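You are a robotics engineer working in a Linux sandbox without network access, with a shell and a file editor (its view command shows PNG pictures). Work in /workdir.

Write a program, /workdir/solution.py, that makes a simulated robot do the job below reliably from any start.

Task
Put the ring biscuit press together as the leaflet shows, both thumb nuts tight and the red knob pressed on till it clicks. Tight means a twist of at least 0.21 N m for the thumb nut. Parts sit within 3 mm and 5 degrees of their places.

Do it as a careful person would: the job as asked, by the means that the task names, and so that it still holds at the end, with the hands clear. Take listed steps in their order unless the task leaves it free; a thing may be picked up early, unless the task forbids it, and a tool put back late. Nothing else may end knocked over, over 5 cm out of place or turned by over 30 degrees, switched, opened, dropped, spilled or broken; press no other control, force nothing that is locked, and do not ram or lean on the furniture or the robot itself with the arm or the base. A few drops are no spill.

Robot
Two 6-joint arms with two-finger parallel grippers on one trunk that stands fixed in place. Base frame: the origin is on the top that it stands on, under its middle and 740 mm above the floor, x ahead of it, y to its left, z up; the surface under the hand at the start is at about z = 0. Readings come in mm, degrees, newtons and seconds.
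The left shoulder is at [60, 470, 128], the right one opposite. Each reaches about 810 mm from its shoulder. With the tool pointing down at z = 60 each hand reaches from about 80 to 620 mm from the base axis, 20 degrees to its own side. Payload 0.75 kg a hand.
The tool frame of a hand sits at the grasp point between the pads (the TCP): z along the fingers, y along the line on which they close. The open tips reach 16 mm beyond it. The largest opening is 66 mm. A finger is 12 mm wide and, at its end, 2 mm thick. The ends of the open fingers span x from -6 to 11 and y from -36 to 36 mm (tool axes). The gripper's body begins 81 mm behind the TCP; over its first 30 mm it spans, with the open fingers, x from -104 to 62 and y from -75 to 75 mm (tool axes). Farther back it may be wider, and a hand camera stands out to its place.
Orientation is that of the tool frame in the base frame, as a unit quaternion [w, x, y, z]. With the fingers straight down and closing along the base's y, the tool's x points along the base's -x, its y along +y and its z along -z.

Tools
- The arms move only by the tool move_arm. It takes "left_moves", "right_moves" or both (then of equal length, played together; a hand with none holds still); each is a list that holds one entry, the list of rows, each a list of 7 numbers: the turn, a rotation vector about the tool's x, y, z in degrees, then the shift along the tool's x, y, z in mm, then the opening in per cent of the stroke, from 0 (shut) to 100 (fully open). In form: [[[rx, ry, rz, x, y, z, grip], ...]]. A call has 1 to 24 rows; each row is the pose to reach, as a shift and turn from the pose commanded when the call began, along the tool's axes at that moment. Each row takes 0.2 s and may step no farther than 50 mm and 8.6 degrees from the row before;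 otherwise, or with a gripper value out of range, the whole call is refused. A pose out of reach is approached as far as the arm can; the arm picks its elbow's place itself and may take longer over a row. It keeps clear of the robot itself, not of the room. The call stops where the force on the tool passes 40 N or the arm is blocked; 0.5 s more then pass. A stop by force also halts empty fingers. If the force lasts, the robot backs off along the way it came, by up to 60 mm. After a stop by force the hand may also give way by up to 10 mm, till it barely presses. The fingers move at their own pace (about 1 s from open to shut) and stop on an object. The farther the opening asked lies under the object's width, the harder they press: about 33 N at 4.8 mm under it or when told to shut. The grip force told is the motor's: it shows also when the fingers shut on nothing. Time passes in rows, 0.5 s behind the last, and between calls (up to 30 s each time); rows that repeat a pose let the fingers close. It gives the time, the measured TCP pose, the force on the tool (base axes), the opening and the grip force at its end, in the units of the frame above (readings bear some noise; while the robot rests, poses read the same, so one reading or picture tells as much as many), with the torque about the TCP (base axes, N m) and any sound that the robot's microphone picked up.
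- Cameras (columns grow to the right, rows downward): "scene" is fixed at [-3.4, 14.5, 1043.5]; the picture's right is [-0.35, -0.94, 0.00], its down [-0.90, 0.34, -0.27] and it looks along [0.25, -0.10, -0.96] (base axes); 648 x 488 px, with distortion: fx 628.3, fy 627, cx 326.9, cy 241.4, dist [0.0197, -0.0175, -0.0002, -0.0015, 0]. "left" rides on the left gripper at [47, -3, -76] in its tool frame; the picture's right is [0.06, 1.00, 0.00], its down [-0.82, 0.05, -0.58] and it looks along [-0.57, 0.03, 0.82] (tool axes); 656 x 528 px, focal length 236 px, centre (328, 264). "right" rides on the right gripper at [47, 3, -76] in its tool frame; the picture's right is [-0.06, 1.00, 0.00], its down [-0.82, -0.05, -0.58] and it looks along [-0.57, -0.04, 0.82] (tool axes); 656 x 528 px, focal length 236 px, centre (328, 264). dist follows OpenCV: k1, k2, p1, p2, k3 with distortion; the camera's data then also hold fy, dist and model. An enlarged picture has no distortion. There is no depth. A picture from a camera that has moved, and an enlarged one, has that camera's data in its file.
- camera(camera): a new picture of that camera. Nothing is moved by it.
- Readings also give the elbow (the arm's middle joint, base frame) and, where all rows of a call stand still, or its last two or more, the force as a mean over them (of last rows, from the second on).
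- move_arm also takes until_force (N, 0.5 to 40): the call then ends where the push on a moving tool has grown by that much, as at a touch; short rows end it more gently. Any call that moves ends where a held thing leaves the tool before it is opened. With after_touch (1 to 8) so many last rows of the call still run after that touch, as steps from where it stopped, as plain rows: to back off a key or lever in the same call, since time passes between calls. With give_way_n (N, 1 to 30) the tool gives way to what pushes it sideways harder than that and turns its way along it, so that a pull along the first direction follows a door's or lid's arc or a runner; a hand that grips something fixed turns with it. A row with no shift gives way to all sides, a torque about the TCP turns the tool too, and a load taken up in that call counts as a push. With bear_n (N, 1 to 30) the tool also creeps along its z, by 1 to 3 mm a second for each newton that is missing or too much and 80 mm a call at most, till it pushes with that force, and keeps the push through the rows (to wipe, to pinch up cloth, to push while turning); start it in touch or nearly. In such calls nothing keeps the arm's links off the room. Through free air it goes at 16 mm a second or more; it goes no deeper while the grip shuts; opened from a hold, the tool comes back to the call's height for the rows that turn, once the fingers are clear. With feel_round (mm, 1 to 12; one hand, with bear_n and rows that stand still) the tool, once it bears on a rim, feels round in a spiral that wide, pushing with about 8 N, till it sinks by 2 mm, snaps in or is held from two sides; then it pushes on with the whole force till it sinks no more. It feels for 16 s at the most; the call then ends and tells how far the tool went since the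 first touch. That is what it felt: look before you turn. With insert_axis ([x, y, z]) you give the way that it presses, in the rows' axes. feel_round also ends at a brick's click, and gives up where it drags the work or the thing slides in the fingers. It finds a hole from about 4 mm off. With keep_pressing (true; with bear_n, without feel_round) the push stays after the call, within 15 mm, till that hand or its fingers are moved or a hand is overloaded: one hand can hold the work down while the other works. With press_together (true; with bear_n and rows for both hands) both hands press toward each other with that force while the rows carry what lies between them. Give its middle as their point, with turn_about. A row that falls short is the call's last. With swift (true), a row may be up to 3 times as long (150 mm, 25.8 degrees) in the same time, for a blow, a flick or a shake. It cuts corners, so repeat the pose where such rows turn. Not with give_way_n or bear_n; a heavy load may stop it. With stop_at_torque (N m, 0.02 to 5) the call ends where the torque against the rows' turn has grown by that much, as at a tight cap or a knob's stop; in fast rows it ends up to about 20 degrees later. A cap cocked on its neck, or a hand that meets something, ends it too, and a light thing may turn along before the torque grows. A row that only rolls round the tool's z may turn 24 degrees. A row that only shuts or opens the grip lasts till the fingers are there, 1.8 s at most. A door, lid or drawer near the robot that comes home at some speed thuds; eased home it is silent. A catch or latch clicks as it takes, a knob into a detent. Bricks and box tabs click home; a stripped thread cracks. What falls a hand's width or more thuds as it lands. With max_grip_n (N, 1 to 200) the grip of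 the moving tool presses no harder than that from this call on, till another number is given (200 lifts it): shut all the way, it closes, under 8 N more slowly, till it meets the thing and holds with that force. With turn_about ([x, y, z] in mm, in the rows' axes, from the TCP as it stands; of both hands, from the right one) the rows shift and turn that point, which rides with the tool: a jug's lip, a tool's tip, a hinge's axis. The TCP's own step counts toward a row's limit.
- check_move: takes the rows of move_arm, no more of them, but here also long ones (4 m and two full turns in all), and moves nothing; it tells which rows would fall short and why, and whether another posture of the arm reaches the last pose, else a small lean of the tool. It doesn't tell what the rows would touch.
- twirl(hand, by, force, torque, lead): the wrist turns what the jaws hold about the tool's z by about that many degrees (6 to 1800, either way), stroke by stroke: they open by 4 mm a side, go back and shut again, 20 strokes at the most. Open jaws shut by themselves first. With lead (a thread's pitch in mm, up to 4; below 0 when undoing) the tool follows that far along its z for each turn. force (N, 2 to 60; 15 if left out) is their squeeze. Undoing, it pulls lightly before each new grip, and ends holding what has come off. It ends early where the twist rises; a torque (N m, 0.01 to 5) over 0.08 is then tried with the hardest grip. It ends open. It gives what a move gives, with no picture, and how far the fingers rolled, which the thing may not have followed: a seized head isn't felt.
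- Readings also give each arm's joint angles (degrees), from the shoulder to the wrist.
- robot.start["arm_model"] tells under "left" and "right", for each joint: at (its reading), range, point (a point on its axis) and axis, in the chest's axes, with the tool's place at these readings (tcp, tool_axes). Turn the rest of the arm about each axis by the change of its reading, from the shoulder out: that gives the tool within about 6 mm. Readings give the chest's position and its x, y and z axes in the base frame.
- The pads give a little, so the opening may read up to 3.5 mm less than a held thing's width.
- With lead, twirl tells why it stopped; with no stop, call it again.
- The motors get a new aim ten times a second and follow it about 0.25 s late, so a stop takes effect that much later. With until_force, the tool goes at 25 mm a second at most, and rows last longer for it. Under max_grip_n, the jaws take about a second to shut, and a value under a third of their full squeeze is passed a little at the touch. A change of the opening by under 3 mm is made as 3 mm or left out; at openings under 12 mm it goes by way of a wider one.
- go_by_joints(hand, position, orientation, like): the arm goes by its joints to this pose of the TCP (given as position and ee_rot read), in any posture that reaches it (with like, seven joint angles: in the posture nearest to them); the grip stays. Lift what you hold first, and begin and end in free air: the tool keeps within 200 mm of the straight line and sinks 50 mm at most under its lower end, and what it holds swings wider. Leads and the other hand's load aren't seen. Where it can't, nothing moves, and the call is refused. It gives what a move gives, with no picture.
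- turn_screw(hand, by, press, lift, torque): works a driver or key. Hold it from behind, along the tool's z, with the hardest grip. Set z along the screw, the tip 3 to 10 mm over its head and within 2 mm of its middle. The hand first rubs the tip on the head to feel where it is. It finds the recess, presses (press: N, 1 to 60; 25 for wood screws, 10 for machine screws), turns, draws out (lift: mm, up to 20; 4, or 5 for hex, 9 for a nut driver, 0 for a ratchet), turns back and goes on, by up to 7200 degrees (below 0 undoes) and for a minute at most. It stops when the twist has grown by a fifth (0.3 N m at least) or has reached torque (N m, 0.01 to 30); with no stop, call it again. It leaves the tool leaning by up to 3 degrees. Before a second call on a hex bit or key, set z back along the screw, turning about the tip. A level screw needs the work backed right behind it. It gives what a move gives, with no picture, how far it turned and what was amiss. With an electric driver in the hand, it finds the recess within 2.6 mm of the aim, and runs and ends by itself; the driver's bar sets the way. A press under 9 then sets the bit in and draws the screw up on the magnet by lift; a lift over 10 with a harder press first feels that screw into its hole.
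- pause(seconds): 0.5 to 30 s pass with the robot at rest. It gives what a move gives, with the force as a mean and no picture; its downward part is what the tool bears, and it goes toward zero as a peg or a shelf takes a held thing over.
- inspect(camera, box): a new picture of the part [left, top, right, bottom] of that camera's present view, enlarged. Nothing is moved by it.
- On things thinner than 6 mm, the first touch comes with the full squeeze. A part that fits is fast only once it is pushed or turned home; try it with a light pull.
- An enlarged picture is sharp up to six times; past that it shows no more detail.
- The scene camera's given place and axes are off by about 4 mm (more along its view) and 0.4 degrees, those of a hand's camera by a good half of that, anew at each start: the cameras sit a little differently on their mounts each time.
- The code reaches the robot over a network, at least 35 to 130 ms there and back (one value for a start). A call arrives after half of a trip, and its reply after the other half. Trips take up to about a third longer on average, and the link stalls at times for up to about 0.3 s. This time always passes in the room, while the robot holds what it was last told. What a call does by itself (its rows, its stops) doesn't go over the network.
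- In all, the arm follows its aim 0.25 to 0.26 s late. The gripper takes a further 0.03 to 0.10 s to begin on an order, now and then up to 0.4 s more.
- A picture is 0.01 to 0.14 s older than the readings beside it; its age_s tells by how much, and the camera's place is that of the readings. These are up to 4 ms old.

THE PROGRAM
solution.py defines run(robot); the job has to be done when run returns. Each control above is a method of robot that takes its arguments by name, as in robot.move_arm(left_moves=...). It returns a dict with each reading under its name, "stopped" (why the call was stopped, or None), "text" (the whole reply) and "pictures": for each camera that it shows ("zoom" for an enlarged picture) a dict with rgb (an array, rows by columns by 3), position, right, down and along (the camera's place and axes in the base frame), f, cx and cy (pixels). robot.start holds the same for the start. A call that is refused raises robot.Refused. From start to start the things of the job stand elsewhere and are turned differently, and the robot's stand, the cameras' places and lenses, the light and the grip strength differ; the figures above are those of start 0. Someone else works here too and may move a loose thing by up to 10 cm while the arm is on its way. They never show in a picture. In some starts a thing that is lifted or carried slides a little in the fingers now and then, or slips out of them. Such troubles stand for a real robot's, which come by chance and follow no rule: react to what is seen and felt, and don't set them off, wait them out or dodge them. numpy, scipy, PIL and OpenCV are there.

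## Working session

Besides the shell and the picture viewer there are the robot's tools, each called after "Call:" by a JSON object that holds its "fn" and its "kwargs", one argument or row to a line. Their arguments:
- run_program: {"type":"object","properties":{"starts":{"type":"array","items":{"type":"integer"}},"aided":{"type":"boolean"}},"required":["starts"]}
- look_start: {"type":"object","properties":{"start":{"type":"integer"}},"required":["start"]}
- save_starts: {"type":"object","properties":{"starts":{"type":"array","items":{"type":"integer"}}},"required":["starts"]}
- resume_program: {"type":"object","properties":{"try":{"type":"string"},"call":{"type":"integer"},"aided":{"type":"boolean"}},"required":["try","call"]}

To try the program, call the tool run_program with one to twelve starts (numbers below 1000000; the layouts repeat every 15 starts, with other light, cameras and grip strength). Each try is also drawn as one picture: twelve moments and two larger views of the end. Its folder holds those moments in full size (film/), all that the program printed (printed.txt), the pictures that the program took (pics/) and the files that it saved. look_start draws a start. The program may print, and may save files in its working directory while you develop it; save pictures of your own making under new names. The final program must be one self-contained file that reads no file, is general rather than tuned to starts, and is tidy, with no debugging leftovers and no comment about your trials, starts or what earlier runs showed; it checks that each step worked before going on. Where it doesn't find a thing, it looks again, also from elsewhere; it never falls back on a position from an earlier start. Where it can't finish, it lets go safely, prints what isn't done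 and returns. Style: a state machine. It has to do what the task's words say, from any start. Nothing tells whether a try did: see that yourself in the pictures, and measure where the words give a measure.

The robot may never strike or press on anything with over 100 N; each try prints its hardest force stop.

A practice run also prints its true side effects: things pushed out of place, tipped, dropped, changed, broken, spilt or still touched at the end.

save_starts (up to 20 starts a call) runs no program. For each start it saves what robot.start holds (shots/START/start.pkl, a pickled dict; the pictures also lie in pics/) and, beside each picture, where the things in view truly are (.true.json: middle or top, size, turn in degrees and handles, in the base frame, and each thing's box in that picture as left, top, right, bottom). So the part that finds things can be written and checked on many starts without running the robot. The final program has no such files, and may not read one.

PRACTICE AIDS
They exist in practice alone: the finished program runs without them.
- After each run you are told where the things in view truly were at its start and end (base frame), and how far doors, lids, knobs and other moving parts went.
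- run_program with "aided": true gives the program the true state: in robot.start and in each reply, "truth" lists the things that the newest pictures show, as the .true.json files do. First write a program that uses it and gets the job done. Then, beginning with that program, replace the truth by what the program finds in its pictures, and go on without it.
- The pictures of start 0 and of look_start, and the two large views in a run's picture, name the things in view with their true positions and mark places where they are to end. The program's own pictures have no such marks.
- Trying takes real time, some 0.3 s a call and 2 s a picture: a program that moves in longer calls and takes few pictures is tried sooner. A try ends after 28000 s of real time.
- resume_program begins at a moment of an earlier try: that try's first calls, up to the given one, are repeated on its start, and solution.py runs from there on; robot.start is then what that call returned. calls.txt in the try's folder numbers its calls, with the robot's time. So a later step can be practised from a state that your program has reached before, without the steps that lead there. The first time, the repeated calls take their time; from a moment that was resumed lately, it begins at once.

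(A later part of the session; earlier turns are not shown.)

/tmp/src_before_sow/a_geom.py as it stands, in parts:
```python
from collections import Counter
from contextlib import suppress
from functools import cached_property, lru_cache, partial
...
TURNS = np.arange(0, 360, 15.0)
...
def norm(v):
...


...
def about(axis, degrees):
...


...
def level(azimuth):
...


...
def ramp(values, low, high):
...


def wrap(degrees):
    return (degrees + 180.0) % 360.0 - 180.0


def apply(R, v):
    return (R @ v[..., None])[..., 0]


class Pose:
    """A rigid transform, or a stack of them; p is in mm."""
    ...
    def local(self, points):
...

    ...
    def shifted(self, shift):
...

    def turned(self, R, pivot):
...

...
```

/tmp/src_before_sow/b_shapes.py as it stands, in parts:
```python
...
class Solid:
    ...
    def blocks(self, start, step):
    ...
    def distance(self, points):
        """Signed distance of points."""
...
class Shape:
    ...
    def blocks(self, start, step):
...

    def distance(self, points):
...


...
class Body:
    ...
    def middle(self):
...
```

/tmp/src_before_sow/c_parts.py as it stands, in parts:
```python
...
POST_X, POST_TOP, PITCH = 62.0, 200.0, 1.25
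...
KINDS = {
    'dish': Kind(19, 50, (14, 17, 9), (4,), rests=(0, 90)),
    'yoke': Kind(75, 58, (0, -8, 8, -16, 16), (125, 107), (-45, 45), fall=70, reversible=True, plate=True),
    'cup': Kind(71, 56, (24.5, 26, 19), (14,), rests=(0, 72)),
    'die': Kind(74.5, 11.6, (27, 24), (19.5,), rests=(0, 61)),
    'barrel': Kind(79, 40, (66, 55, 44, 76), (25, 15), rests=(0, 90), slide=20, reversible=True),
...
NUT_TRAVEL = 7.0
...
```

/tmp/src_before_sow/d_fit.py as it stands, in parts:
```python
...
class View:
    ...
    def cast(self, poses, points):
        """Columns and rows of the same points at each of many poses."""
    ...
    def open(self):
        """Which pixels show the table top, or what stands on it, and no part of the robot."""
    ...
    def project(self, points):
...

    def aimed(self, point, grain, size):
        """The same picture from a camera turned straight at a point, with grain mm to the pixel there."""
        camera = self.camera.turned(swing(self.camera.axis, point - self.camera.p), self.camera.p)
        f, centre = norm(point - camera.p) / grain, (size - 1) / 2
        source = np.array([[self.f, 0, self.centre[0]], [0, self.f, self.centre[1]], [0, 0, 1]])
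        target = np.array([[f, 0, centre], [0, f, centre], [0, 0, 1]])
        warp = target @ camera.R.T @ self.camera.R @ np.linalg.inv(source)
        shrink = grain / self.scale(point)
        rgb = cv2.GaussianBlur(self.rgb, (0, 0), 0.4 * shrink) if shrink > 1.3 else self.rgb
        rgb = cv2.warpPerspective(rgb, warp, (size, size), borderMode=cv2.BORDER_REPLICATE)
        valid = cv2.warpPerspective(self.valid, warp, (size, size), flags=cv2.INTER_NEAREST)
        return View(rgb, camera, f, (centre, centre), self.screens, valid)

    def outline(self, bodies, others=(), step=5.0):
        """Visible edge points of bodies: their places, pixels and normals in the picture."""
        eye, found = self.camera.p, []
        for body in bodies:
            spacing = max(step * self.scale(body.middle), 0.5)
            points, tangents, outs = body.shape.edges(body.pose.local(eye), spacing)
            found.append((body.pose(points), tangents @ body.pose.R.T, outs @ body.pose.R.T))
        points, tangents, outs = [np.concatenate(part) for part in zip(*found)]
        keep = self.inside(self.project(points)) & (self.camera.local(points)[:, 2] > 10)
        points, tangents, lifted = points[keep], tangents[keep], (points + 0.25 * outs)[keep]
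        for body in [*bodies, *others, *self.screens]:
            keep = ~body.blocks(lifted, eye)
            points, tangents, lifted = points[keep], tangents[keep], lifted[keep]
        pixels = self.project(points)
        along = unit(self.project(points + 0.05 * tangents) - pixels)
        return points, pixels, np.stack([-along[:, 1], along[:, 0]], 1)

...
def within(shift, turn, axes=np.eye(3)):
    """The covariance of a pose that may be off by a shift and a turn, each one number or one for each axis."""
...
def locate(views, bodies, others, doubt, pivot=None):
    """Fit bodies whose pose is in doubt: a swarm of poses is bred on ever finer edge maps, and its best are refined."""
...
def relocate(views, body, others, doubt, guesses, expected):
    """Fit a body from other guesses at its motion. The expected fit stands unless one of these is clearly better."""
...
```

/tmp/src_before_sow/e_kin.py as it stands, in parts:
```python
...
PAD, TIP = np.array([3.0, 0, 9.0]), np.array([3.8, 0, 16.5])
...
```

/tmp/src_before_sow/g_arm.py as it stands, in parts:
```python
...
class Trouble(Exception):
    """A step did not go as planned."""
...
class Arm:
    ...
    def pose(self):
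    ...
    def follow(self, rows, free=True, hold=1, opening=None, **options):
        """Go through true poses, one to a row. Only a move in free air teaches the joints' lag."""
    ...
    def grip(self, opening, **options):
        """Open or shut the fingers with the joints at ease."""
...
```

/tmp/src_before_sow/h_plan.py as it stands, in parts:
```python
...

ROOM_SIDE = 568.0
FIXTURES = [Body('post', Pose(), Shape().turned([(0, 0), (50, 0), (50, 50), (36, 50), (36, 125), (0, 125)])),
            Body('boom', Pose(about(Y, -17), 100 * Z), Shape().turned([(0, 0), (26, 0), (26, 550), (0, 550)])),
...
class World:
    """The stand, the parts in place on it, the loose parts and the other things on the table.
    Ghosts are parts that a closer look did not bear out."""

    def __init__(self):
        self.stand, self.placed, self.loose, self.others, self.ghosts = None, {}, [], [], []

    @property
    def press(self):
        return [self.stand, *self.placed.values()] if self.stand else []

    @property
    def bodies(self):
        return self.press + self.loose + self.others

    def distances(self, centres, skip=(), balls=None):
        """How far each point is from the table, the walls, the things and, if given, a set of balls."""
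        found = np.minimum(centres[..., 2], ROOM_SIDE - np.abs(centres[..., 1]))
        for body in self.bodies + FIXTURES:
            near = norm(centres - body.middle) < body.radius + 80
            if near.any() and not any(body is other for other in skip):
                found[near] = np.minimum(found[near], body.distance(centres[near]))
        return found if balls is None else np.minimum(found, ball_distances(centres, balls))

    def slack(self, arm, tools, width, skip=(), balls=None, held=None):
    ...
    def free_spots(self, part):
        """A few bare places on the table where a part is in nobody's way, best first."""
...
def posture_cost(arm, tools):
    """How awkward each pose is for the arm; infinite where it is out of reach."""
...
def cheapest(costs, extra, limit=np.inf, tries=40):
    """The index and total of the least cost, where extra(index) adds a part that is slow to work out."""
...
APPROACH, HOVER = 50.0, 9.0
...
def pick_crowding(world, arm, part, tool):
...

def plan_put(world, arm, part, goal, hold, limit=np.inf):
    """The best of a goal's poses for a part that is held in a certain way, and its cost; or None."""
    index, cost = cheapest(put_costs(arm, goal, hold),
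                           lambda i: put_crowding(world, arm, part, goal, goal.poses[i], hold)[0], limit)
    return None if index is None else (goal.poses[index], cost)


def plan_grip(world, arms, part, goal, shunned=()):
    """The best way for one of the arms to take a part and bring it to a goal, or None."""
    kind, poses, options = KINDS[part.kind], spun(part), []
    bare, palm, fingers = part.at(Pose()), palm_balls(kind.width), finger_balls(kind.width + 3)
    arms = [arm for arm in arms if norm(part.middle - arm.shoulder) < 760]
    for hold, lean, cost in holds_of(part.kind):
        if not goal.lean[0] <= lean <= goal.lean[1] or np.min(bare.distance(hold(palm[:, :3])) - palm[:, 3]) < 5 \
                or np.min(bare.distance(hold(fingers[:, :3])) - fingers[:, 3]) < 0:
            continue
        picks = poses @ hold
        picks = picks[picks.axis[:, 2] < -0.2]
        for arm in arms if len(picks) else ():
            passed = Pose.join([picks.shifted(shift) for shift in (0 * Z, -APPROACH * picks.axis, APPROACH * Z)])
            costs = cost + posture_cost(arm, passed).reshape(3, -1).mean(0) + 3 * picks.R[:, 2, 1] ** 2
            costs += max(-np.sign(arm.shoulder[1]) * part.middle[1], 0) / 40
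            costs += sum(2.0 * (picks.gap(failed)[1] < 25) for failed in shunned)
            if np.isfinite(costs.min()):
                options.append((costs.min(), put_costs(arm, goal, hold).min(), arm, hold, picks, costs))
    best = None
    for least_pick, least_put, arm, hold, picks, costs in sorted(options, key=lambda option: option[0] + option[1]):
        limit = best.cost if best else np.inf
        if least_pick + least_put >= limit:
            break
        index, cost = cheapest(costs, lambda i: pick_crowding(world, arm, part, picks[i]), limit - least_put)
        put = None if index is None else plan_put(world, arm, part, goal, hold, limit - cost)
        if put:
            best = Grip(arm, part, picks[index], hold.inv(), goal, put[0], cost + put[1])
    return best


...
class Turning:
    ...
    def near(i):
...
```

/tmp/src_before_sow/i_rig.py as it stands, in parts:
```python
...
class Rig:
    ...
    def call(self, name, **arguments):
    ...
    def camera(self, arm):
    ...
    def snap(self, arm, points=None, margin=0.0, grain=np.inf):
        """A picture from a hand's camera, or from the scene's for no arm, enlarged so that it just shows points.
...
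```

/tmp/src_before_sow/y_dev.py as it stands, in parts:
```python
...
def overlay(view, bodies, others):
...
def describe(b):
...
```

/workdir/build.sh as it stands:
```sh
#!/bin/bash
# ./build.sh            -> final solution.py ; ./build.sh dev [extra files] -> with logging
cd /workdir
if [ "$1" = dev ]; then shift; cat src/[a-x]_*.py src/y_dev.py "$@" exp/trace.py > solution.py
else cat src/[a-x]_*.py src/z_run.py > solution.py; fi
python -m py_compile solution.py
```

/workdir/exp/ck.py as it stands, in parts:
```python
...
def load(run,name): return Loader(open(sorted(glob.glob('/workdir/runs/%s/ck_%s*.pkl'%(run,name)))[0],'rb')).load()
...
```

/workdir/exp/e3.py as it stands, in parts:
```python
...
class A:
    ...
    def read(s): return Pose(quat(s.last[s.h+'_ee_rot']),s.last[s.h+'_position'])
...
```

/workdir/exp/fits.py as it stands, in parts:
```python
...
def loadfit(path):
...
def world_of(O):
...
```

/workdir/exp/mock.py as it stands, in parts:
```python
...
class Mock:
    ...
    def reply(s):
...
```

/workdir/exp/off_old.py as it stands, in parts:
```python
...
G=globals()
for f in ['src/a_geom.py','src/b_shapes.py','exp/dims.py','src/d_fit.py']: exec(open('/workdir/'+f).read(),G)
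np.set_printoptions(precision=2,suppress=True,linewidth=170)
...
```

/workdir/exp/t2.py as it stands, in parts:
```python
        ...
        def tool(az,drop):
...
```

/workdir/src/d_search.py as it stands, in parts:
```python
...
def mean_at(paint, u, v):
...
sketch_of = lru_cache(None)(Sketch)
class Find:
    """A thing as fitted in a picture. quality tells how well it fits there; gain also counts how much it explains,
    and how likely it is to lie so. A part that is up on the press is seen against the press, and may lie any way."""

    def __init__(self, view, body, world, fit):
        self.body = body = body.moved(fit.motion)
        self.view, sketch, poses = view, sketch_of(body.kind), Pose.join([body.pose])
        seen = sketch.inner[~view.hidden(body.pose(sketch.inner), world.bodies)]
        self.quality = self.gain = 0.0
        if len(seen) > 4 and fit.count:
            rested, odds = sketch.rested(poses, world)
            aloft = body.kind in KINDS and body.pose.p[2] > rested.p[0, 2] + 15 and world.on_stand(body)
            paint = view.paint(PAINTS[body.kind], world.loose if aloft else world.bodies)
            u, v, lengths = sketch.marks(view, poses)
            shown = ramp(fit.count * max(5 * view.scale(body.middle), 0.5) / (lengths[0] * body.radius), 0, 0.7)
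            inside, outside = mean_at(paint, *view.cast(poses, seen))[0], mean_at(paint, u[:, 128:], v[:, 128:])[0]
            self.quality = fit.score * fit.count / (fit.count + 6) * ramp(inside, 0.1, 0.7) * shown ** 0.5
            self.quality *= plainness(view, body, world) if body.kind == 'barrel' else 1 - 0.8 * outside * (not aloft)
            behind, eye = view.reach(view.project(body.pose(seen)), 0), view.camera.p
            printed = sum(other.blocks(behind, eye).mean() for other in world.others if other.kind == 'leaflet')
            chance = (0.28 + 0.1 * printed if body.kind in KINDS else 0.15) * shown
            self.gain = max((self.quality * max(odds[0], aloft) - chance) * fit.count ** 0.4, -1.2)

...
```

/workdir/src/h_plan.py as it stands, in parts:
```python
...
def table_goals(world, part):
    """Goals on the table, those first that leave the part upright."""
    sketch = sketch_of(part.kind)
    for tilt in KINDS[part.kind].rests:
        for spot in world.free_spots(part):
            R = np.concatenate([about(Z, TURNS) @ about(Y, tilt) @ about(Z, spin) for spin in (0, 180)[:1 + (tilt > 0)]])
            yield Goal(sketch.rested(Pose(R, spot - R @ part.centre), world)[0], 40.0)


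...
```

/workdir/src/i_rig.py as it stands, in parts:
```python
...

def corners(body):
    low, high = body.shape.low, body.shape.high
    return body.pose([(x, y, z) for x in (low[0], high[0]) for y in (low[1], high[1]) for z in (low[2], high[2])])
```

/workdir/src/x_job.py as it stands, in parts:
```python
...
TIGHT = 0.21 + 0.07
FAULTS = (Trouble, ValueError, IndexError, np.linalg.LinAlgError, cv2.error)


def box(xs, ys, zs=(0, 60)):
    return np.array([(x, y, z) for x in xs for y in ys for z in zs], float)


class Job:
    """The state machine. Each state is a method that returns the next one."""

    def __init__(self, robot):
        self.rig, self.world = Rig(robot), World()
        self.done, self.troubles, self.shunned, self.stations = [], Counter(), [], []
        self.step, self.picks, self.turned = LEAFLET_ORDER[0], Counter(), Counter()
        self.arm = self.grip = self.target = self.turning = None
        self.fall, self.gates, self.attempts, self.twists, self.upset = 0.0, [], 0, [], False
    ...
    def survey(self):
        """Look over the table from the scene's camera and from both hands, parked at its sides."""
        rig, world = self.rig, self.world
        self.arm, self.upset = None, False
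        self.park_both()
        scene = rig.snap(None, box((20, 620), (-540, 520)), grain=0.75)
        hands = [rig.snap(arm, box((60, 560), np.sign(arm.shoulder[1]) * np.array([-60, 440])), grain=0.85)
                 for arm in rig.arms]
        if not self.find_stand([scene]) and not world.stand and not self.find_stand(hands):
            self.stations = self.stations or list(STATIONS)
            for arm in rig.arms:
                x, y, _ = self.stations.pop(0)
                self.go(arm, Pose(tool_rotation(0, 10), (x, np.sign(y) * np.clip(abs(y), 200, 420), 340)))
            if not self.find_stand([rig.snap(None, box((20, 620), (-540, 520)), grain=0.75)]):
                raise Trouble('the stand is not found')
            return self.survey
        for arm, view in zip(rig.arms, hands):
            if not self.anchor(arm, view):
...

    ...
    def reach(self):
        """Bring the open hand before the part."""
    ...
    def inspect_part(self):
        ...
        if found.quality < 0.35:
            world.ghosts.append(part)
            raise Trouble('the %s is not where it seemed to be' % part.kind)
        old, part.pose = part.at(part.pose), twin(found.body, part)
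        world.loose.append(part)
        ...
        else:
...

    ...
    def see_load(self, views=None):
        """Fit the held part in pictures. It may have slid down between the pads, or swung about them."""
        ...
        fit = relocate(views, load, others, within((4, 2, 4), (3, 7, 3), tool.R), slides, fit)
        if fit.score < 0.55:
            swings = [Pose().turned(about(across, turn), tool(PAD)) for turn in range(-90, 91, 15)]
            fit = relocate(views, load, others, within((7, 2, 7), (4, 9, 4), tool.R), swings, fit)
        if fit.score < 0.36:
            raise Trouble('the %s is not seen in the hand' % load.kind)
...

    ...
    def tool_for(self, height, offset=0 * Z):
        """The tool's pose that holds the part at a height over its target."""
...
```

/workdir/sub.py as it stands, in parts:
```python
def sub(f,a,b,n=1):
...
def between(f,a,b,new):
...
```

View /workdir/view/m.png

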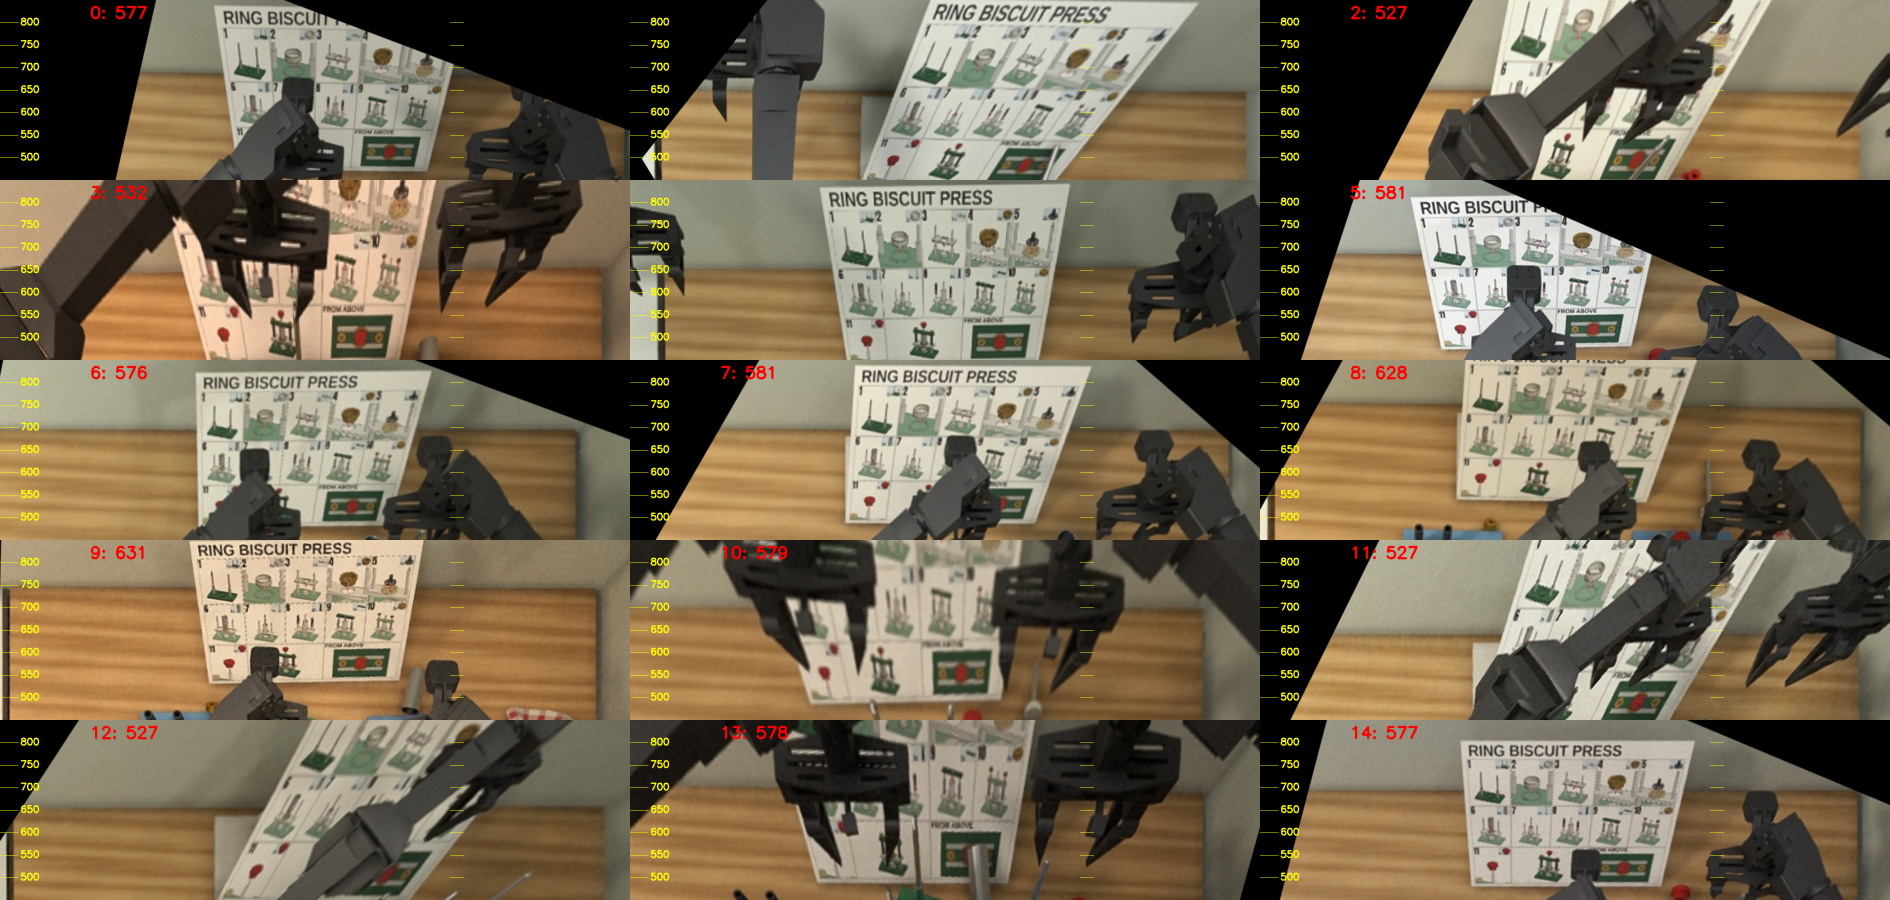

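```bash
cd /workdir && cat > /tmp/e.py <<'E'
from sub import *
sub('src/h_plan.py', "ROOM_SIDE = 568.0\n", "ROOM_SIDE, ROOM_BACK = 568.0, 640.0\n")
sub('src/h_plan.py', '''    def distances(self, centres, skip=(), balls=None):
        """How far each point is from the table, the walls, the things and, if given, a set of balls."""
        found = np.minimum(centres[..., 2], ROOM_SIDE - np.abs(centres[..., 1]))
''', '''    @property
    def back_wall(self):
        """The leaflet stands just before the wall."""
        return next((body.middle[0] + 112 for body in self.others if body.kind == 'leaflet'), ROOM_BACK)

    def distances(self, centres, skip=(), balls=None):
        """How far each point is from the table, the walls, the things and, if given, a set of balls."""
        x, y, z = np.moveaxis(centres, -1, 0)
        found = np.minimum.reduce([self.back_wall - x, ROOM_SIDE - np.abs(y), z])
''')
sub('src/h_plan.py', '''def plan_put(world, arm, part, goal, hold, limit=np.inf):''', '''def blindness(world, arm, part, tool):
    """The cost of other things hiding a part from the hand's camera as it comes."""
    eye, points = tool(arm.mount.p - APPROACH * Z), part.pose(sketch_of(part.kind).inner)
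    hidden = np.logical_or.reduce([body.blocks(points, eye) for body in world.bodies if body is not part])
    return 3 * ramp(hidden.mean(), 0.25, 0.8)


def plan_put(world, arm, part, goal, hold, limit=np.inf):''')
sub('src/h_plan.py', '''        index, cost = cheapest(costs, lambda i: pick_crowding(world, arm, part, picks[i]), limit - least_put)
''', '''        index, cost = cheapest(costs, lambda i: sum(rate(world, arm, part, picks[i])
                                                    for rate in (pick_crowding, blindness)), limit - least_put)
''')
sub('src/x_job.py', '''            world.ghosts.append(part)
            raise Trouble('the %s is not where''', '''            world.ghosts.append(part)
            self.shunned.append(grip.pick)
            raise Trouble('the %s is not where''')
E
python /tmp/e.py; cat exp/fits.py; cat exp/t_load.py; cat exp/mock.py
```

```text
# helpers to replay saved fits
exec(open('/workdir/exp/ck.py').read())
G['DEV']['quiet']=1
def unbare(d):
    rgb=cv2.imdecode(d['jpg'],cv2.IMREAD_COLOR); valid=cv2.imdecode(d['valid'],0)
    S=[Body('finger',Pose(s[0],s[1]),Hull(s[2],beyond=-10)) if len(s)==3 else Balls(*s) for s in d['screens']]
    v=View(rgb,Pose(d['R'],d['p']),d['f'],d['c'],S+[b for b in FIXTURES if b.distance(d['p'])>60],valid); v.who=d['who']; v.tag=d['tag']; return v
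def loadfit(path):
    d=pickle.load(open(path,'rb')); mk=lambda B:[Body(k,Pose(R,p)) for k,R,p in B]
    V=[unbare(v) for v in d['views']]; B=mk(d['bodies']); O=mk(d['others'])
    if any(o.kind=='stand' for o in O) is False: pass
    return types.SimpleNamespace(views=V,bodies=B,others=O,motion=Pose(*d['motion']),score=d['score'],a=d['a'])
def world_of(O):
    w=World()
    for i,b in enumerate(O):
        if b.kind=='stand': w.stand=b
        elif b.kind not in KINDS: w.others.append(b)
        elif w.stand and w.on_stand(b) and angle(b.pose.axis,Z)<4 and abs(b.pose.p[2]-KINDS[b.kind].seat)<9: w.placed[(b.kind,i)]=b
        else: w.loose.append(b)
    return w
exec(open('/workdir/exp/fits.py').read())
files=sorted(f for pat in sys.argv[1:] for f in glob.glob('/workdir/runs/'+pat) if 'stand' not in f)
for f in files:
    F=loadfit(f); load=F.bodies[0]
    fingers=[s for s in F.views[0].screens if isinstance(s,Body) and s.kind=='finger']
    tool=min(fingers,key=lambda s:norm(s.pose(PAD)-F.a[1])).pose
    class A:
        pose=tool; width=KINDS[load.kind].width-1.5; held=load.moved(tool.inv())
        load=property(lambda s:s.held.moved(s.pose))
    j=types.SimpleNamespace(arm=A(),world=types.SimpleNamespace(bodies=F.others)); t=time.process_time()
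    got=[]; _r=G['relocate']
    def rl(*a): r=_r(*a); got.append(r.score); return r
    G['relocate']=rl
    try: Job.see_load(j,F.views)
    except Trouble as e: print(e)
    G['relocate']=_r
    new=j.arm.load; old=load.moved(F.motion); d=norm(new.middle-old.middle); a=angle(new.pose.axis,old.pose.axis)
    if d>1 or a>2 or os.environ.get('ALL'): print(f[14:],'old %.2f new %.2f'%(F.score,got[-1]),'diff',new.middle-old.middle,'ang %.1f'%a,'pad',new.pose.local(tool(PAD)),'cpu %.1f'%(time.process_time()-t),flush=True)
print(len(files),'done')
# kinematic dry run with faked vision: python exp/mock.py LAYOUT...
import sys,os,pickle,json,time,glob,types
D='/tmp/mock%s'%os.environ.get('MOCKD','')
os.makedirs(D,exist_ok=True); os.chdir(D)
for f in glob.glob('*'): os.remove(f)
mod=types.ModuleType('sol'); sys.modules['sol']=mod; G=mod.__dict__
exec(compile(open('/workdir/solution.py').read(),'/workdir/solution.py','exec'),G)
globals().update({k:G[k] for k in('np','Pose','rot','rotvec','Rotation','quaternion_matrix','camera_pose','KINDS','Fit','norm','joints_for','SHOULDERS','Body','Z','DEV','Job')})
class Mock:
    class Refused(Exception): pass
    def __init__(s,n):
        s.start=pickle.load(open(f'/workdir/shots/{n}/start.pkl','rb'))
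        s.t=0; s.pics=0; s.n=n
        if os.path.exists(f'/workdir/worlds/{n}.pkl'): s.B=[Body(k,Pose(R,p)) for k,R,p in pickle.load(open(f'/workdir/worlds/{n}.pkl','rb'))]
        else:
            T=[]
            for c in('scene','left','right'):
                for t in json.load(open(f'/workdir/shots/{n}/pics/000_{c}.true.json'))['things']:
                    if t['name'] in G['NAMES'] and not any(t['centre']==u['centre'] for u in T): T.append(t)
            s.B=[G['truth_body'](t) for t in T]
        s.P={h:Pose(quaternion_matrix(s.start[h+'_ee_rot']),s.start[h+'_position']) for h in('left','right')}; s.w={h:66. for h in s.P}
        s.M={h:s.P[h].inv()@camera_pose(s.start['pictures'][h]) for h in s.P}
    def reply(s):
        r=dict(stopped=None,text='',clock=s.t); job=DEV['job']
        for h,P in s.P.items():
            q=Rotation.from_matrix(P.R).as_quat(); r.update({h+'_position':list(P.p),h+'_ee_rot':[q[3],*q[:3]],h+'_grip_width':s.w[h],h+'_force':[0,0,0],h+'_joint angles':[0]*7,h+'_ft_torque':[0,0,0.3*(DEV['state']=='tighten')]})
        if DEV['state']=='press_knob': r['heard']='snap'
        return r
    def move_arm(s,left_moves=None,right_moves=None,swift=False,**kw):
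        for h,m in(('left',left_moves),('right',right_moves)):
            if not m: continue
            rows=m[0]; assert 1<=len(rows)<=24; last=Pose(); k=3 if swift else 1
            for r in rows:
                T=Pose(rot(r[:3]),r[3:6]); d,a=last.gap(T); last=T
                assert d<=50*k and a<=8.6*k,(d,a)
            s.P[h]=s.P[h]@last; w=rows[-1][6]*0.66; job=DEV['job']
            s.w[h]=w if w>0 else 27 if DEV['state'] in('spin','tighten') else KINDS[job.grip.part.kind].width
            s.t+=0.2*len(rows)+0.6
        return s.reply()
    def go_by_joints(s,**kw): G['log']('GO_BY_JOINTS'); return s.reply()
    def inspect(s,camera,box):
        p=dict(s.start['pictures'][camera]); s.pics+=1
        if camera!='scene':
            C=s.P[camera]@s.M[camera]; p.update(position=C.p,right=C.R[:,0],down=C.R[:,1],along=C.R[:,2])
        return dict(pictures=dict(zoom=p))
fake=lambda views,bodies,*a,**k:Fit(Pose(),0.8,300,np.eye(6)*0.1,bodies[0].middle)
G['locate']=G['refine']=fake; G['Arm'].PLAY=np.full(6,1e-3)
G['relocate']=lambda v,b,o,d,g,e:e
G['weigh']=lambda views,body,*a,**k:types.SimpleNamespace(body=body,quality=0.9,gain=3)
G['CHECKPOINTS']=('choose',)
def find_stand(self,views):
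    self.world.stand=self.world.stand or [b for b in m.B if b.kind=='stand'][0]; return True
def take_stock(self,views):
    if not self.world.others:
        self.world.loose=[b for b in m.B if b.kind in KINDS]; self.world.others=[b for b in m.B if b.kind in('board','leaflet')]; G['against_truth'](self.world)
Job.find_stand=find_stand; Job.take_stock=take_stock
_init=Job.__init__
def init(self,r): DEV['job']=self; _init(self,r)
Job.__init__=init
if os.environ.get('MOCKX'): exec(open(os.environ['MOCKX']).read(),G)
for n in sys.argv[1:]:
    m=Mock(int(n)); t=time.process_time(); DEV.update(calls=0); G['log']('START',n); G['run'](m); print('start',n,'sim %.0f pics %d calls %d cpu %.0f'%(m.t,m.pics,DEV['calls'],time.process_time()-t),'done',len(DEV['job'].done),flush=True)
```

```bash
cd /workdir && cat > /tmp/e.py <<'E'
from sub import *
between('src/x_job.py', "        if fit.score < 0.55:\n            swings", "        if fit.score < 0.36:", '''        swings = [Pose().turned(about(across, turn), tool(PAD)) for turn in range(-135, 136, 15)]
        to_end = load.pose.local(tool(PAD))[2] + 4 - load.shape.high[2]
        for slide in (0, to_end) if KINDS[load.kind].slide else (0,):
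            if fit.score < 0.55:
                guesses = [swung @ Pose(p=slide * load.pose.axis) for swung in swings]
                fit = relocate(views, load, others, within((7, 2, 7), (4, 9, 4), tool.R), guesses, fit)
''')
sub('src/d_search.py', '''        if len(seen) > 4 and fit.count:
''', '''        if fit.count and (len(seen) > 4 or body.kind == 'plunger'):
''')
sub('src/d_search.py', '''            inside, outside = mean_at(paint, *view.cast(poses, seen))[0], mean_at(paint, u[:, 128:], v[:, 128:])[0]
''', '''            inside = mean_at(paint, *view.cast(poses, seen))[0] if len(seen) > 4 else 0.5
            outside = mean_at(paint, u[:, 128:], v[:, 128:])[0]
''')
sub('src/d_search.py', '''            behind, eye = view.reach(view.project(body.pose(seen)), 0), view.camera.p
''', '''            behind, eye = view.reach(view.project(body.pose(sketch.inner)), 0), view.camera.p
''')
sub('src/d_search.py', '''and how likely it is to lie so. A part that is up on the press is seen against the press, and may lie any way."""''',
'''and how likely it is to lie so. A part that is up on the press is seen against the press, and may lie any way.
    A plunger whose head is hidden is judged by its rod."""''')
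E
cat sub.py; python /tmp/e.py; sed -n '/def see_load/,/arm.held = load/p' src/x_job.py; ./build.sh dev; cat exp/ck.py; ls runs/023_start38/ck_2*
```

```text
def sub(f,a,b,n=1):
    f='/workdir/'+f; s=open(f).read(); assert a in s,(f,a); open(f,'w').write(s.replace(a,b) if n==0 else s.replace(a,b,n))
def between(f,a,b,new):
    f='/workdir/'+f; s=open(f).read(); i=s.index(a); j=s.index(b,i+1) if b else len(s); open(f,'w').write(s[:i]+new+s[j:])
    def see_load(self, views=None):
        """Fit the held part in pictures. It may have slid down between the pads, or swung about them."""
        arm, others = self.arm, self.world.bodies
        views = views or [self.rig.snap(arm, np.vstack([corners(arm.load), corners(arm.load) - 20 * Z]), 15)]
        tool, across, load = arm.pose, arm.pose.R[:, 1], arm.load
        pads = tool([(3, side * arm.width / 2, z) for side in (1, -1) for z in (-8, 3, 14)])
        slides = [Pose(p=slide * (across * across[2] - Z)) for slide in range(7, 50, 7)]
        slides = [slide for slide in slides if load.moved(slide).distance(pads).min() < 7]
        fit = locate(views, [load], others, within(2.5, 5), tool(PAD))
        fit = relocate(views, load, others, within((4, 2, 4), (3, 7, 3), tool.R), slides, fit)
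        swings = [Pose().turned(about(across, turn), tool(PAD)) for turn in range(-135, 136, 15)]
        to_end = load.pose.local(tool(PAD))[2] + 4 - load.shape.high[2]
        for slide in (0, to_end) if KINDS[load.kind].slide else (0,):
            if fit.score < 0.55:
                guesses = [swung @ Pose(p=slide * load.pose.axis) for swung in swings]
                fit = relocate(views, load, others, within((7, 2, 7), (4, 9, 4), tool.R), guesses, fit)
        if fit.score < 0.36:
            raise Trouble('the %s is not seen in the hand' % load.kind)
        arm.held = load.moved(tool.inv() @ fit.motion)
import sys,os,types,time,glob,pickle
os.makedirs('/tmp/ck',exist_ok=True); os.chdir('/tmp/ck')
mod=types.ModuleType('sol'); sys.modules['sol']=mod; G=mod.__dict__
exec(compile(open('/workdir/solution.py').read(),'/workdir/solution.py','exec'),G)
globals().update({k:v for k,v in G.items() if not k.startswith('__')})
DEV['robot']=None
def load(run,name): return Loader(open(sorted(glob.glob('/workdir/runs/%s/ck_%s*.pkl'%(run,name)))[0],'rb')).load()
def worst(world,arm,tool,width,skip=(),held=None,balls=None):
    c,r,m=arm_balls(arm.shoulder,Pose.join([tool]),width,held); s=((world.distances(c,skip,balls)-r)/m)[0]; i=np.argmin(s)
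    b=min([b for b in world.bodies+FIXTURES if not any(b is o for o in skip)],key=lambda b:b.distance(c[0,i]))
    return 'slack %.2f room %.1f ball %s r%.0f at %s near %s %.1f'%(s[i],s[i]*m[i],tool.local(c[0,i]).round(),r[i],c[0,i].round(),b.kind,b.distance(c[0,i])-r[i])
runs/023_start38/ck_211_choose.pkl
runs/023_start38/ck_220_carry.pkl
runs/023_start38/ck_223_align.pkl
runs/023_start38/ck_225_recover.pkl
runs/023_start38/ck_226_carry.pkl
runs/023_start38/ck_233_survey.pkl
runs/023_start38/ck_254_choose.pkl
runs/023_start38/ck_263_carry.pkl
runs/023_start38/ck_266_align.pkl
runs/023_start38/ck_282_choose.pkl
runs/023_start38/ck_291_carry.pkl
runs/023_start38/ck_294_align.pkl
```

```bash
cd /workdir && cat > exp/t_swing.py <<'E'
exec(open('/workdir/exp/fits.py').read())
j=load('023_start38','225_recover'); F=loadfit('/workdir/runs/023_start38/f053_align_plunger.pkl')
_r=G['relocate']
def rl(*a): t=time.time(); r=_r(*a); print('relocate',len(a[4]),'score %.2f n %d'%(r.score,r.count),'%.0fs'%(time.time()-t)); return r
G['relocate']=rl
try: j.see_load(F.views)
except Trouble as e: print(e)
b=j.arm.load; print(describe(b), j.arm.held.pose.local(PAD), j.arm.held.pose.axis)
cv2.imwrite('/workdir/view/m.png',np.hstack([overlay(v,[b],j.world.bodies) for v in F.views]))
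F=loadfit('/workdir/runs/023_start38/f044_inspect_part_plunger.pkl')
f=G['_weigh'](F.views,F.bodies[0],world_of(F.others),within((8,8,4),5)); print(f.quality,f.gain)
E
export OMP_NUM_THREADS=1 OPENBLAS_NUM_THREADS=1; python exp/t_swing.py
```

```text
relocate 7 score 0.27 n 238 4s
relocate 19 score 0.27 n 238 9s
relocate 19 score 0.68 n 217 10s
plunger [446.  15. 313.] tilt 124 [ 10.1    0.17 120.87] [ 0.44 -0.01 -0.9 ]
0.45842570171451835 1.2202856998527034
```

View /workdir/view/m.png

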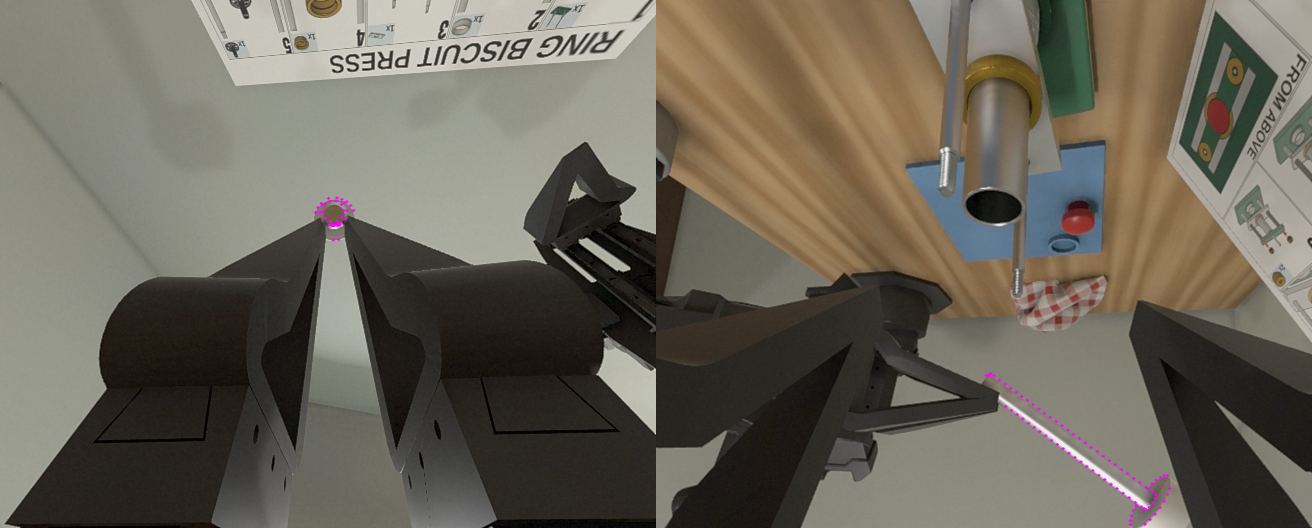

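```bash
cd /workdir; export OMP_NUM_THREADS=1 OPENBLAS_NUM_THREADS=1; (MOCKD=a python exp/mock.py 0 1 2 3 4 5 6 7 > /tmp/ma.txt 2>&1 &) ; MOCKD=b timeout 570 python exp/mock.py 8 9 10 11 12 13 14 > /tmp/mb.txt 2>&1; cat /tmp/ma.txt /tmp/mb.txt
```

```text
A nut is tight: the twist was read as 0.30 N m.
A nut is tight: the twist was read as 0.30 N m.
The press is put together.
start 0 sim 650 pics 112 calls 433 cpu 74 done 12
A nut is tight: the twist was read as 0.30 N m.
A nut is tight: the twist was read as 0.30 N m.
The press is put together.
start 1 sim 655 pics 208 calls 498 cpu 78 done 12
A nut is tight: the twist was read as 0.30 N m.
A nut is tight: the twist was read as 0.30 N m.
The press is put together.
start 2 sim 634 pics 107 calls 408 cpu 82 done 12
A nut is tight: the twist was read as 0.30 N m.
A nut is tight: the twist was read as 0.30 N m.
The press is put together.
start 3 sim 605 pics 105 calls 393 cpu 61 done 12
A nut is tight: the twist was read as 0.30 N m.
A nut is tight: the twist was read as 0.30 N m.
The press is put together.
start 4 sim 611 pics 105 calls 379 cpu 67 done 12
A nut is tight: the twist was read as 0.30 N m.
A nut is tight: the twist was read as 0.30 N m.
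The press is put together.
start 5 sim 609 pics 108 calls 398 cpu 54 done 12
A nut is tight: the twist was read as 0.30 N m.
A nut is tight: the twist was read as 0.30 N m.
The press is put together.
start 8 sim 627 pics 108 calls 407 cpu 62 done 12
A nut is tight: the twist was read as 0.30 N m.
A nut is tight: the twist was read as 0.30 N m.
The press is put together.
start 9 sim 620 pics 105 calls 407 cpu 66 done 12
A nut is tight: the twist was read as 0.30 N m.
A nut is tight: the twist was read as 0.30 N m.
The press is put together.
start 10 sim 649 pics 109 calls 417 cpu 103 done 12
A nut is tight: the twist was read as 0.30 N m.
A nut is tight: the twist was read as 0.30 N m.
The press is put together.
start 11 sim 575 pics 108 calls 377 cpu 59 done 12
A nut is tight: the twist was read as 0.30 N m.
A nut is tight: the twist was read as 0.30 N m.
The press is put together.
start 12 sim 586 pics 108 calls 381 cpu 63 done 12
A nut is tight: the twist was read as 0.30 N m.
A nut is tight: the twist was read as 0.30 N m.
The press is put together.
start 13 sim 587 pics 105 calls 390 cpu 55 done 12
A nut is tight: the twist was read as 0.30 N m.
A nut is tight: the twist was read as 0.30 N m.
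The press is put together.
start 14 sim 600 pics 108 calls 383 cpu 58 done 12
```

```bash
cd /workdir && sleep 100; grep start /tmp/ma.txt; grep -h -E "START|TROUBLE|FAULT|ASIDE|STATE search|GO_BY" /tmp/mocka/log.txt /tmp/mockb/log.txt | cut -c1-170 | grep -v "STATE search"; awk '/START/{s=$NF} /STATE search/{c[s]++} END{for(k in c) printf "%s:%d ", k, c[k]}' /tmp/mocka/log.txt
```

```text
start 0 sim 650 pics 112 calls 433 cpu 74 done 12
start 1 sim 655 pics 208 calls 498 cpu 78 done 12
start 2 sim 634 pics 107 calls 408 cpu 82 done 12
start 3 sim 605 pics 105 calls 393 cpu 61 done 12
start 4 sim 611 pics 105 calls 379 cpu 67 done 12
start 5 sim 609 pics 108 calls 398 cpu 54 done 12
start 6 sim 589 pics 108 calls 391 cpu 51 done 12
start 7 sim 580 pics 108 calls 379 cpu 46 done 12
[0 0s 0] START 0
[21 12s 9]   plan plunger [371. -97.  23.] tilt 84 right ASIDE tilt 0 cost 3.1 pad [ 0.  0. 75.] lean 83 pick q [ 52.  35.  76.  -1.  70. -41.] put q [  49.   36.  104.  
[0 650s 77] START 1
[0 655s 157] START 2
[360 552s 233]   plan knob [ 432. -234.   16.] tilt 176 right ASIDE tilt 95 cost 5.7 pad [ 0.  0. 19.] lean 128 pick q [  14.   42.   81.   42.   88. -138.] put q [18. 39
[0 634s 242] START 3
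[0 605s 303] START 4
[0 611s 372] START 5
[0 609s 428] START 6
[0 589s 480] START 7
[0 0s 0] START 8
[0 627s 62] START 9
[0 620s 130] START 10
[302 451s 219]   plan nut [398. 226.  14.] tilt 91 left ASIDE tilt 90 cost 1.2 pad [ 0.  0. 12.] lean 83 pick q [-33.  27.  93.  -5.  68. -31.] put q [-70.  10. 121.   1.
[0 649s 234] START 11
[0 575s 295] START 12
[0 586s 360] START 13
[0 587s 416] START 14
0:1 1:11 2:1 3:1 4:1 5:1 6:1 7:1 
```

```bash
cd /workdir && awk 'length > 120 {print FILENAME": "FNR": "length; print}' src/[a-x]_*.py; cat src/z_run.py; python -m pyflakes --version 2>/dev/null; python -m pylint --version 2>/dev/null | head -1; ./build.sh; python - <<'E'
import ast,re,collections
s=open('/workdir/solution.py').read(); t=ast.parse(s)
names=collections.Counter(re.findall(r'[A-Za-z_]\w*',s))
defs=[n.name for n in ast.walk(t) if isinstance(n,(ast.FunctionDef,ast.ClassDef))]
defs+=[x.id for n in ast.walk(t) if isinstance(n,ast.Assign) for tt in n.targets for x in ast.walk(tt) if isinstance(x,ast.Name)]
defs+=[x.attr for n in ast.walk(t) if isinstance(n,ast.Assign) for tt in n.targets for x in ast.walk(tt) if isinstance(x,ast.Attribute)]
defs+=[a.name for n in ast.walk(t) if isinstance(n,(ast.Import,ast.ImportFrom)) for a in n.names]
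print([d for d in set(defs) if names[d]==1])
# unused locals
for f in ast.walk(t):
    if isinstance(f,ast.FunctionDef):
        st={x.id for x in ast.walk(f) if isinstance(x,ast.Name) and isinstance(x.ctx,ast.Store)}|{a.arg for a in f.args.args}
        ld={x.id for x in ast.walk(f) if isinstance(x,ast.Name) and isinstance(x.ctx,ast.Load)}
        if st-ld-{'_','self'}: print(f.name,st-ld-{'_','self'})
# attributes stored but never read
st={x.attr for x in ast.walk(t) if isinstance(x,ast.Attribute) and isinstance(x.ctx,ast.Store)}
ld={x.attr for x in ast.walk(t) if isinstance(x,ast.Attribute) and isinstance(x.ctx,ast.Load)}
print(st-ld, len(s.splitlines()))
E
```

```text
src/d_search.py: 227: 124
    finds = [first if first and view is first.view else Find(view, body, world, locate([view], [body], world.bodies, doubt))
src/g_arm.py: 82: 122
        position, orientation, like = (self.reply[self.side + name] for name in ('_position', '_ee_rot', '_joint angles'))
src/h_plan.py: 246: 121
            R = np.concatenate([about(Z, TURNS) @ about(Y, tilt) @ about(Z, spin) for spin in (0, 180)[:1 + (tilt > 0)]])
src/i_rig.py: 26: 121
    size = tuple(np.max([(size - tile.centre) * f / tile.f + centre for tile, size in zip(tiles, sizes)], 0).astype(int))
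src/x_job.py: 228: 129
        parts = sorted((body for body in world.loose if body.kind == name), key=lambda body: norm(body.middle - goal.poses.p[0]))
src/x_job.py: 232: 123
        near = sorted((body for body in world.loose if body.kind != name), key=lambda body: body.distance(parts[0].middle))
src/x_job.py: 378: 128
        lowest, highest = self.tool_for(self.fall), tops[np.argmax(np.isfinite(posture_cost(arm, tops)) | [False, False, True])]
src/x_job.py: 463: 122
            stopped = arm.follow(pushing.turned(turns, self.target.p).shifted(level(phases) * sizes[:, None]), free=False)
def run(robot):
    Job(robot).run()
['numpy', '__call__', '__len__', 'wrap', '__getitem__', '__matmul__', 'aimed']
set() 2424
```

```bash
cd /workdir && cat > /tmp/e.py <<'E'
from sub import *
between('src/a_geom.py', "def wrap(degrees):", "def apply(R, v):", "")
between('src/d_fit.py', "    def aimed(self", "    def outline(self", "")
sub('src/a_geom.py', "from collections import Counter\n", '''"""Put the ring biscuit press together.

Every thing is known by its shape and colour and is found by fitting its edges in the pictures. The stand is the
common reference: each picture of it from a hand tells where that hand truly is. The state machine, Job, is at the end.
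Lengths are in mm and angles in degrees.
"""
from collections import Counter
''')
sub('src/d_search.py', '''    finds = [first if first and view is first.view else Find(view, body, world, locate([view], [body], world.bodies, doubt))
             for view in views]
''', '''    finds = [first if first and view is first.view
             else Find(view, body, world, locate([view], [body], world.bodies, doubt)) for view in views]
''')
sub('src/g_arm.py', '''        position, orientation, like = (self.reply[self.side + name] for name in ('_position', '_ee_rot', '_joint angles'))
        self.sent = self.read
        with suppress(Trouble):
            self.rig.call('go_by_joints', hand=self.side, position=position, orientation=orientation, like=like)
''', '''        side, reply, self.sent = self.side, self.reply, self.read
        with suppress(Trouble):
            self.rig.call('go_by_joints', hand=side, position=reply[side + '_position'],
                          orientation=reply[side + '_ee_rot'], like=reply[side + '_joint angles'])
''')
sub('src/h_plan.py', '''        for spot in world.free_spots(part):
            R = np.concatenate([about(Z, TURNS) @ about(Y, tilt) @ about(Z, spin) for spin in (0, 180)[:1 + (tilt > 0)]])
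''', '''        R = np.concatenate([about(Z, TURNS) @ about(Y, tilt) @ about(Z, spin) for spin in ((0, 180) if tilt else (0,))])
        for spot in world.free_spots(part):
''')
sub('src/i_rig.py', '''    size = tuple(np.max([(size - tile.centre) * f / tile.f + centre for tile, size in zip(tiles, sizes)], 0).astype(int))
''', '''    ends = [(size - tile.centre) * f / tile.f + centre for tile, size in zip(tiles, sizes)]
    size = tuple(np.max(ends, 0).astype(int))
''')
sub('src/x_job.py', '''        parts = sorted((body for body in world.loose if body.kind == name), key=lambda body: norm(body.middle - goal.poses.p[0]))
''', '''        parts = [body for body in world.loose if body.kind == name]
        parts.sort(key=lambda body: norm(body.middle - goal.poses.p[0]))
''')
sub('src/x_job.py', '''        near = sorted((body for body in world.loose if body.kind != name), key=lambda body: body.distance(parts[0].middle))
''', '''        near = [body for body in world.loose if body.kind != name]
        near.sort(key=lambda body: body.distance(parts[0].middle))
''')
sub('src/x_job.py', '''        lowest, highest = self.tool_for(self.fall), tops[np.argmax(np.isfinite(posture_cost(arm, tops)) | [False, False, True])]
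''', '''        highest = next((top for top in tops if np.isfinite(posture_cost(arm, top))), tops[-1])
        lowest = self.tool_for(self.fall)
''')
sub('src/x_job.py', '''            stopped = arm.follow(pushing.turned(turns, self.target.p).shifted(level(phases) * sizes[:, None]), free=False)
''', '''            stirring = pushing.turned(turns, self.target.p).shifted(level(phases) * sizes[:, None])
            stopped = arm.follow(stirring, free=False)
''')
sub('src/x_job.py', "FAULTS = (", "TABLE_VIEW = box((20, 620), (-540, 520))\nFAULTS = (")
between('src/x_job.py', "def box(xs", "class Job:", "")
sub('src/a_geom.py', "def apply(R, v):", '''def box(xs, ys, zs):
    return np.array(list(product(xs, ys, zs)), float)


def apply(R, v):''')
sub('src/x_job.py', "TABLE_VIEW = box((20, 620), (-540, 520))\n", "")
sub('src/x_job.py', "rig.snap(None, box((20, 620), (-540, 520)), grain=0.75)", "rig.overview()", 0)
sub('src/x_job.py', "box((60, 560), np.sign(arm.shoulder[1]) * np.array([-60, 440]))", "box((60, 560), np.sign(arm.shoulder[1]) * np.array([-60, 440]), (0, 60))")
between('src/i_rig.py', "\n\ndef corners(body):", None, '''
    def overview(self):
        """The table from the scene's camera."""
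        return self.snap(None, box((20, 620), (-540, 520), (0, 60)), grain=0.75)


def corners(body):
    return body.pose(box(*zip(body.shape.low, body.shape.high)))


''')
E
python /tmp/e.py; awk 'length > 120 {print FILENAME": "FNR": "length; print}' src/[a-x]_*.py; sed -n 1,25p src/x_job.py; grep -n "overview" src/*.py; tail -15 src/i_rig.py
```

```text
# ---------------------------------------------------------------- the job

STOCK = [('leaflet', 1), ('board', 2), ('knob', 1), ('cup', 1), ('yoke', 1), ('bridge', 1), ('dish', 1), ('plunger', 1),
         ('sleeve', 2), ('die', 1), ('nut', 2), ('barrel', 1)]
STATIONS = np.array([(x, y * side, 20) for x, y in ((300, 250), (470, 280), (140, 170), (280, 480), (400, 40))
                     for side in (1, -1)])
RECEIVERS = {'cup': 'yoke', 'die': 'cup', 'barrel': 'cup', 'plunger': 'barrel', 'bridge': 'plunger', 'knob': 'plunger'}
SEEN = 0.42
FREE_TURN = NUT_TRAVEL / PITCH * 360 + 60
TIGHT = 0.21 + 0.07
FAULTS = (Trouble, ValueError, IndexError, np.linalg.LinAlgError, cv2.error)


class Job:
    """The state machine. Each state is a method that returns the next one."""

    def __init__(self, robot):
        self.rig, self.world = Rig(robot), World()
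        self.done, self.troubles, self.shunned, self.stations = [], Counter(), [], []
        self.step, self.picks, self.turned = LEAFLET_ORDER[0], Counter(), Counter()
        self.arm = self.grip = self.target = self.turning = None
        self.fall, self.gates, self.attempts, self.twists, self.upset = 0.0, [], 0, [], False

    def run(self):
        state = self.rise
src/i_rig.py:108:    def overview(self):
src/x_job.py:120:        scene = rig.overview()
src/x_job.py:128:            if not self.find_stand([rig.overview()]):
src/x_job.py:210:            self.take_stock([view, self.rig.overview()])
        if arm:
            arm.note_camera(camera_pose(tiles[0]))
        view = pieced([plain_view(tile, self.camera(arm)) for tile in tiles])
        view.screens = self.screens(arm)
        return view

    def overview(self):
        """The table from the scene's camera."""
        return self.snap(None, box((20, 620), (-540, 520), (0, 60)), grain=0.75)


def corners(body):
    return body.pose(box(*zip(body.shape.low, body.shape.high)))
```

```bash
cd /workdir && cat > /tmp/e.py <<'E'
from sub import *
sub('src/x_job.py', '''SEEN = 0.42
FREE_TURN = NUT_TRAVEL / PITCH * 360 + 60
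TIGHT = 0.21 + 0.07
''', '''SEEN = 0.42  # the least share of the stand's edges that has to agree with a picture
FREE_TURN = NUT_TRAVEL / PITCH * 360 + 60  # how far a nut runs before it can meet the bridge
TIGHT = 0.21 + 0.07  # N m: the twist that is asked for, and the wrist's friction on top of it
''')
E
python /tmp/e.py; ./build.sh dev; export OMP_NUM_THREADS=1 OPENBLAS_NUM_THREADS=1; (MOCKD=a python exp/mock.py 0 2 > /tmp/ma.txt 2>&1 &) ; timeout 400 python exp/t_stock.py 38 47 2>&1 | tail -30 | cut -c1-200; cat /tmp/ma.txt
```

```text
38 8 72s ['leaflet e1 t0/0'] missing ['knob']
47 2 65s ['leaflet e1 t0/0'] missing []
A nut is tight: the twist was read as 0.30 N m.
A nut is tight: the twist was read as 0.30 N m.
The press is put together.
start 0 sim 650 pics 112 calls 433 cpu 60 done 12
A nut is tight: the twist was read as 0.30 N m.
A nut is tight: the twist was read as 0.30 N m.
The press is put together.
start 2 sim 634 pics 107 calls 408 cpu 63 done 12
```

```bash
cd /workdir && grep -E "find knob|STATE search" runs/023_start38/log.txt | head -5 | cut -c1-150
```

```text
[21 14s 124]   find knob None
[21 14s 411] STATE search ('dish', 0)
[32 50s 482]   find knob None
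[32 50s 483] STATE search ('dish', 0)
[44 65s 531]   find knob knob [ 436. -214.   24.] tilt 3 q 0.78 g 2.6 right
```

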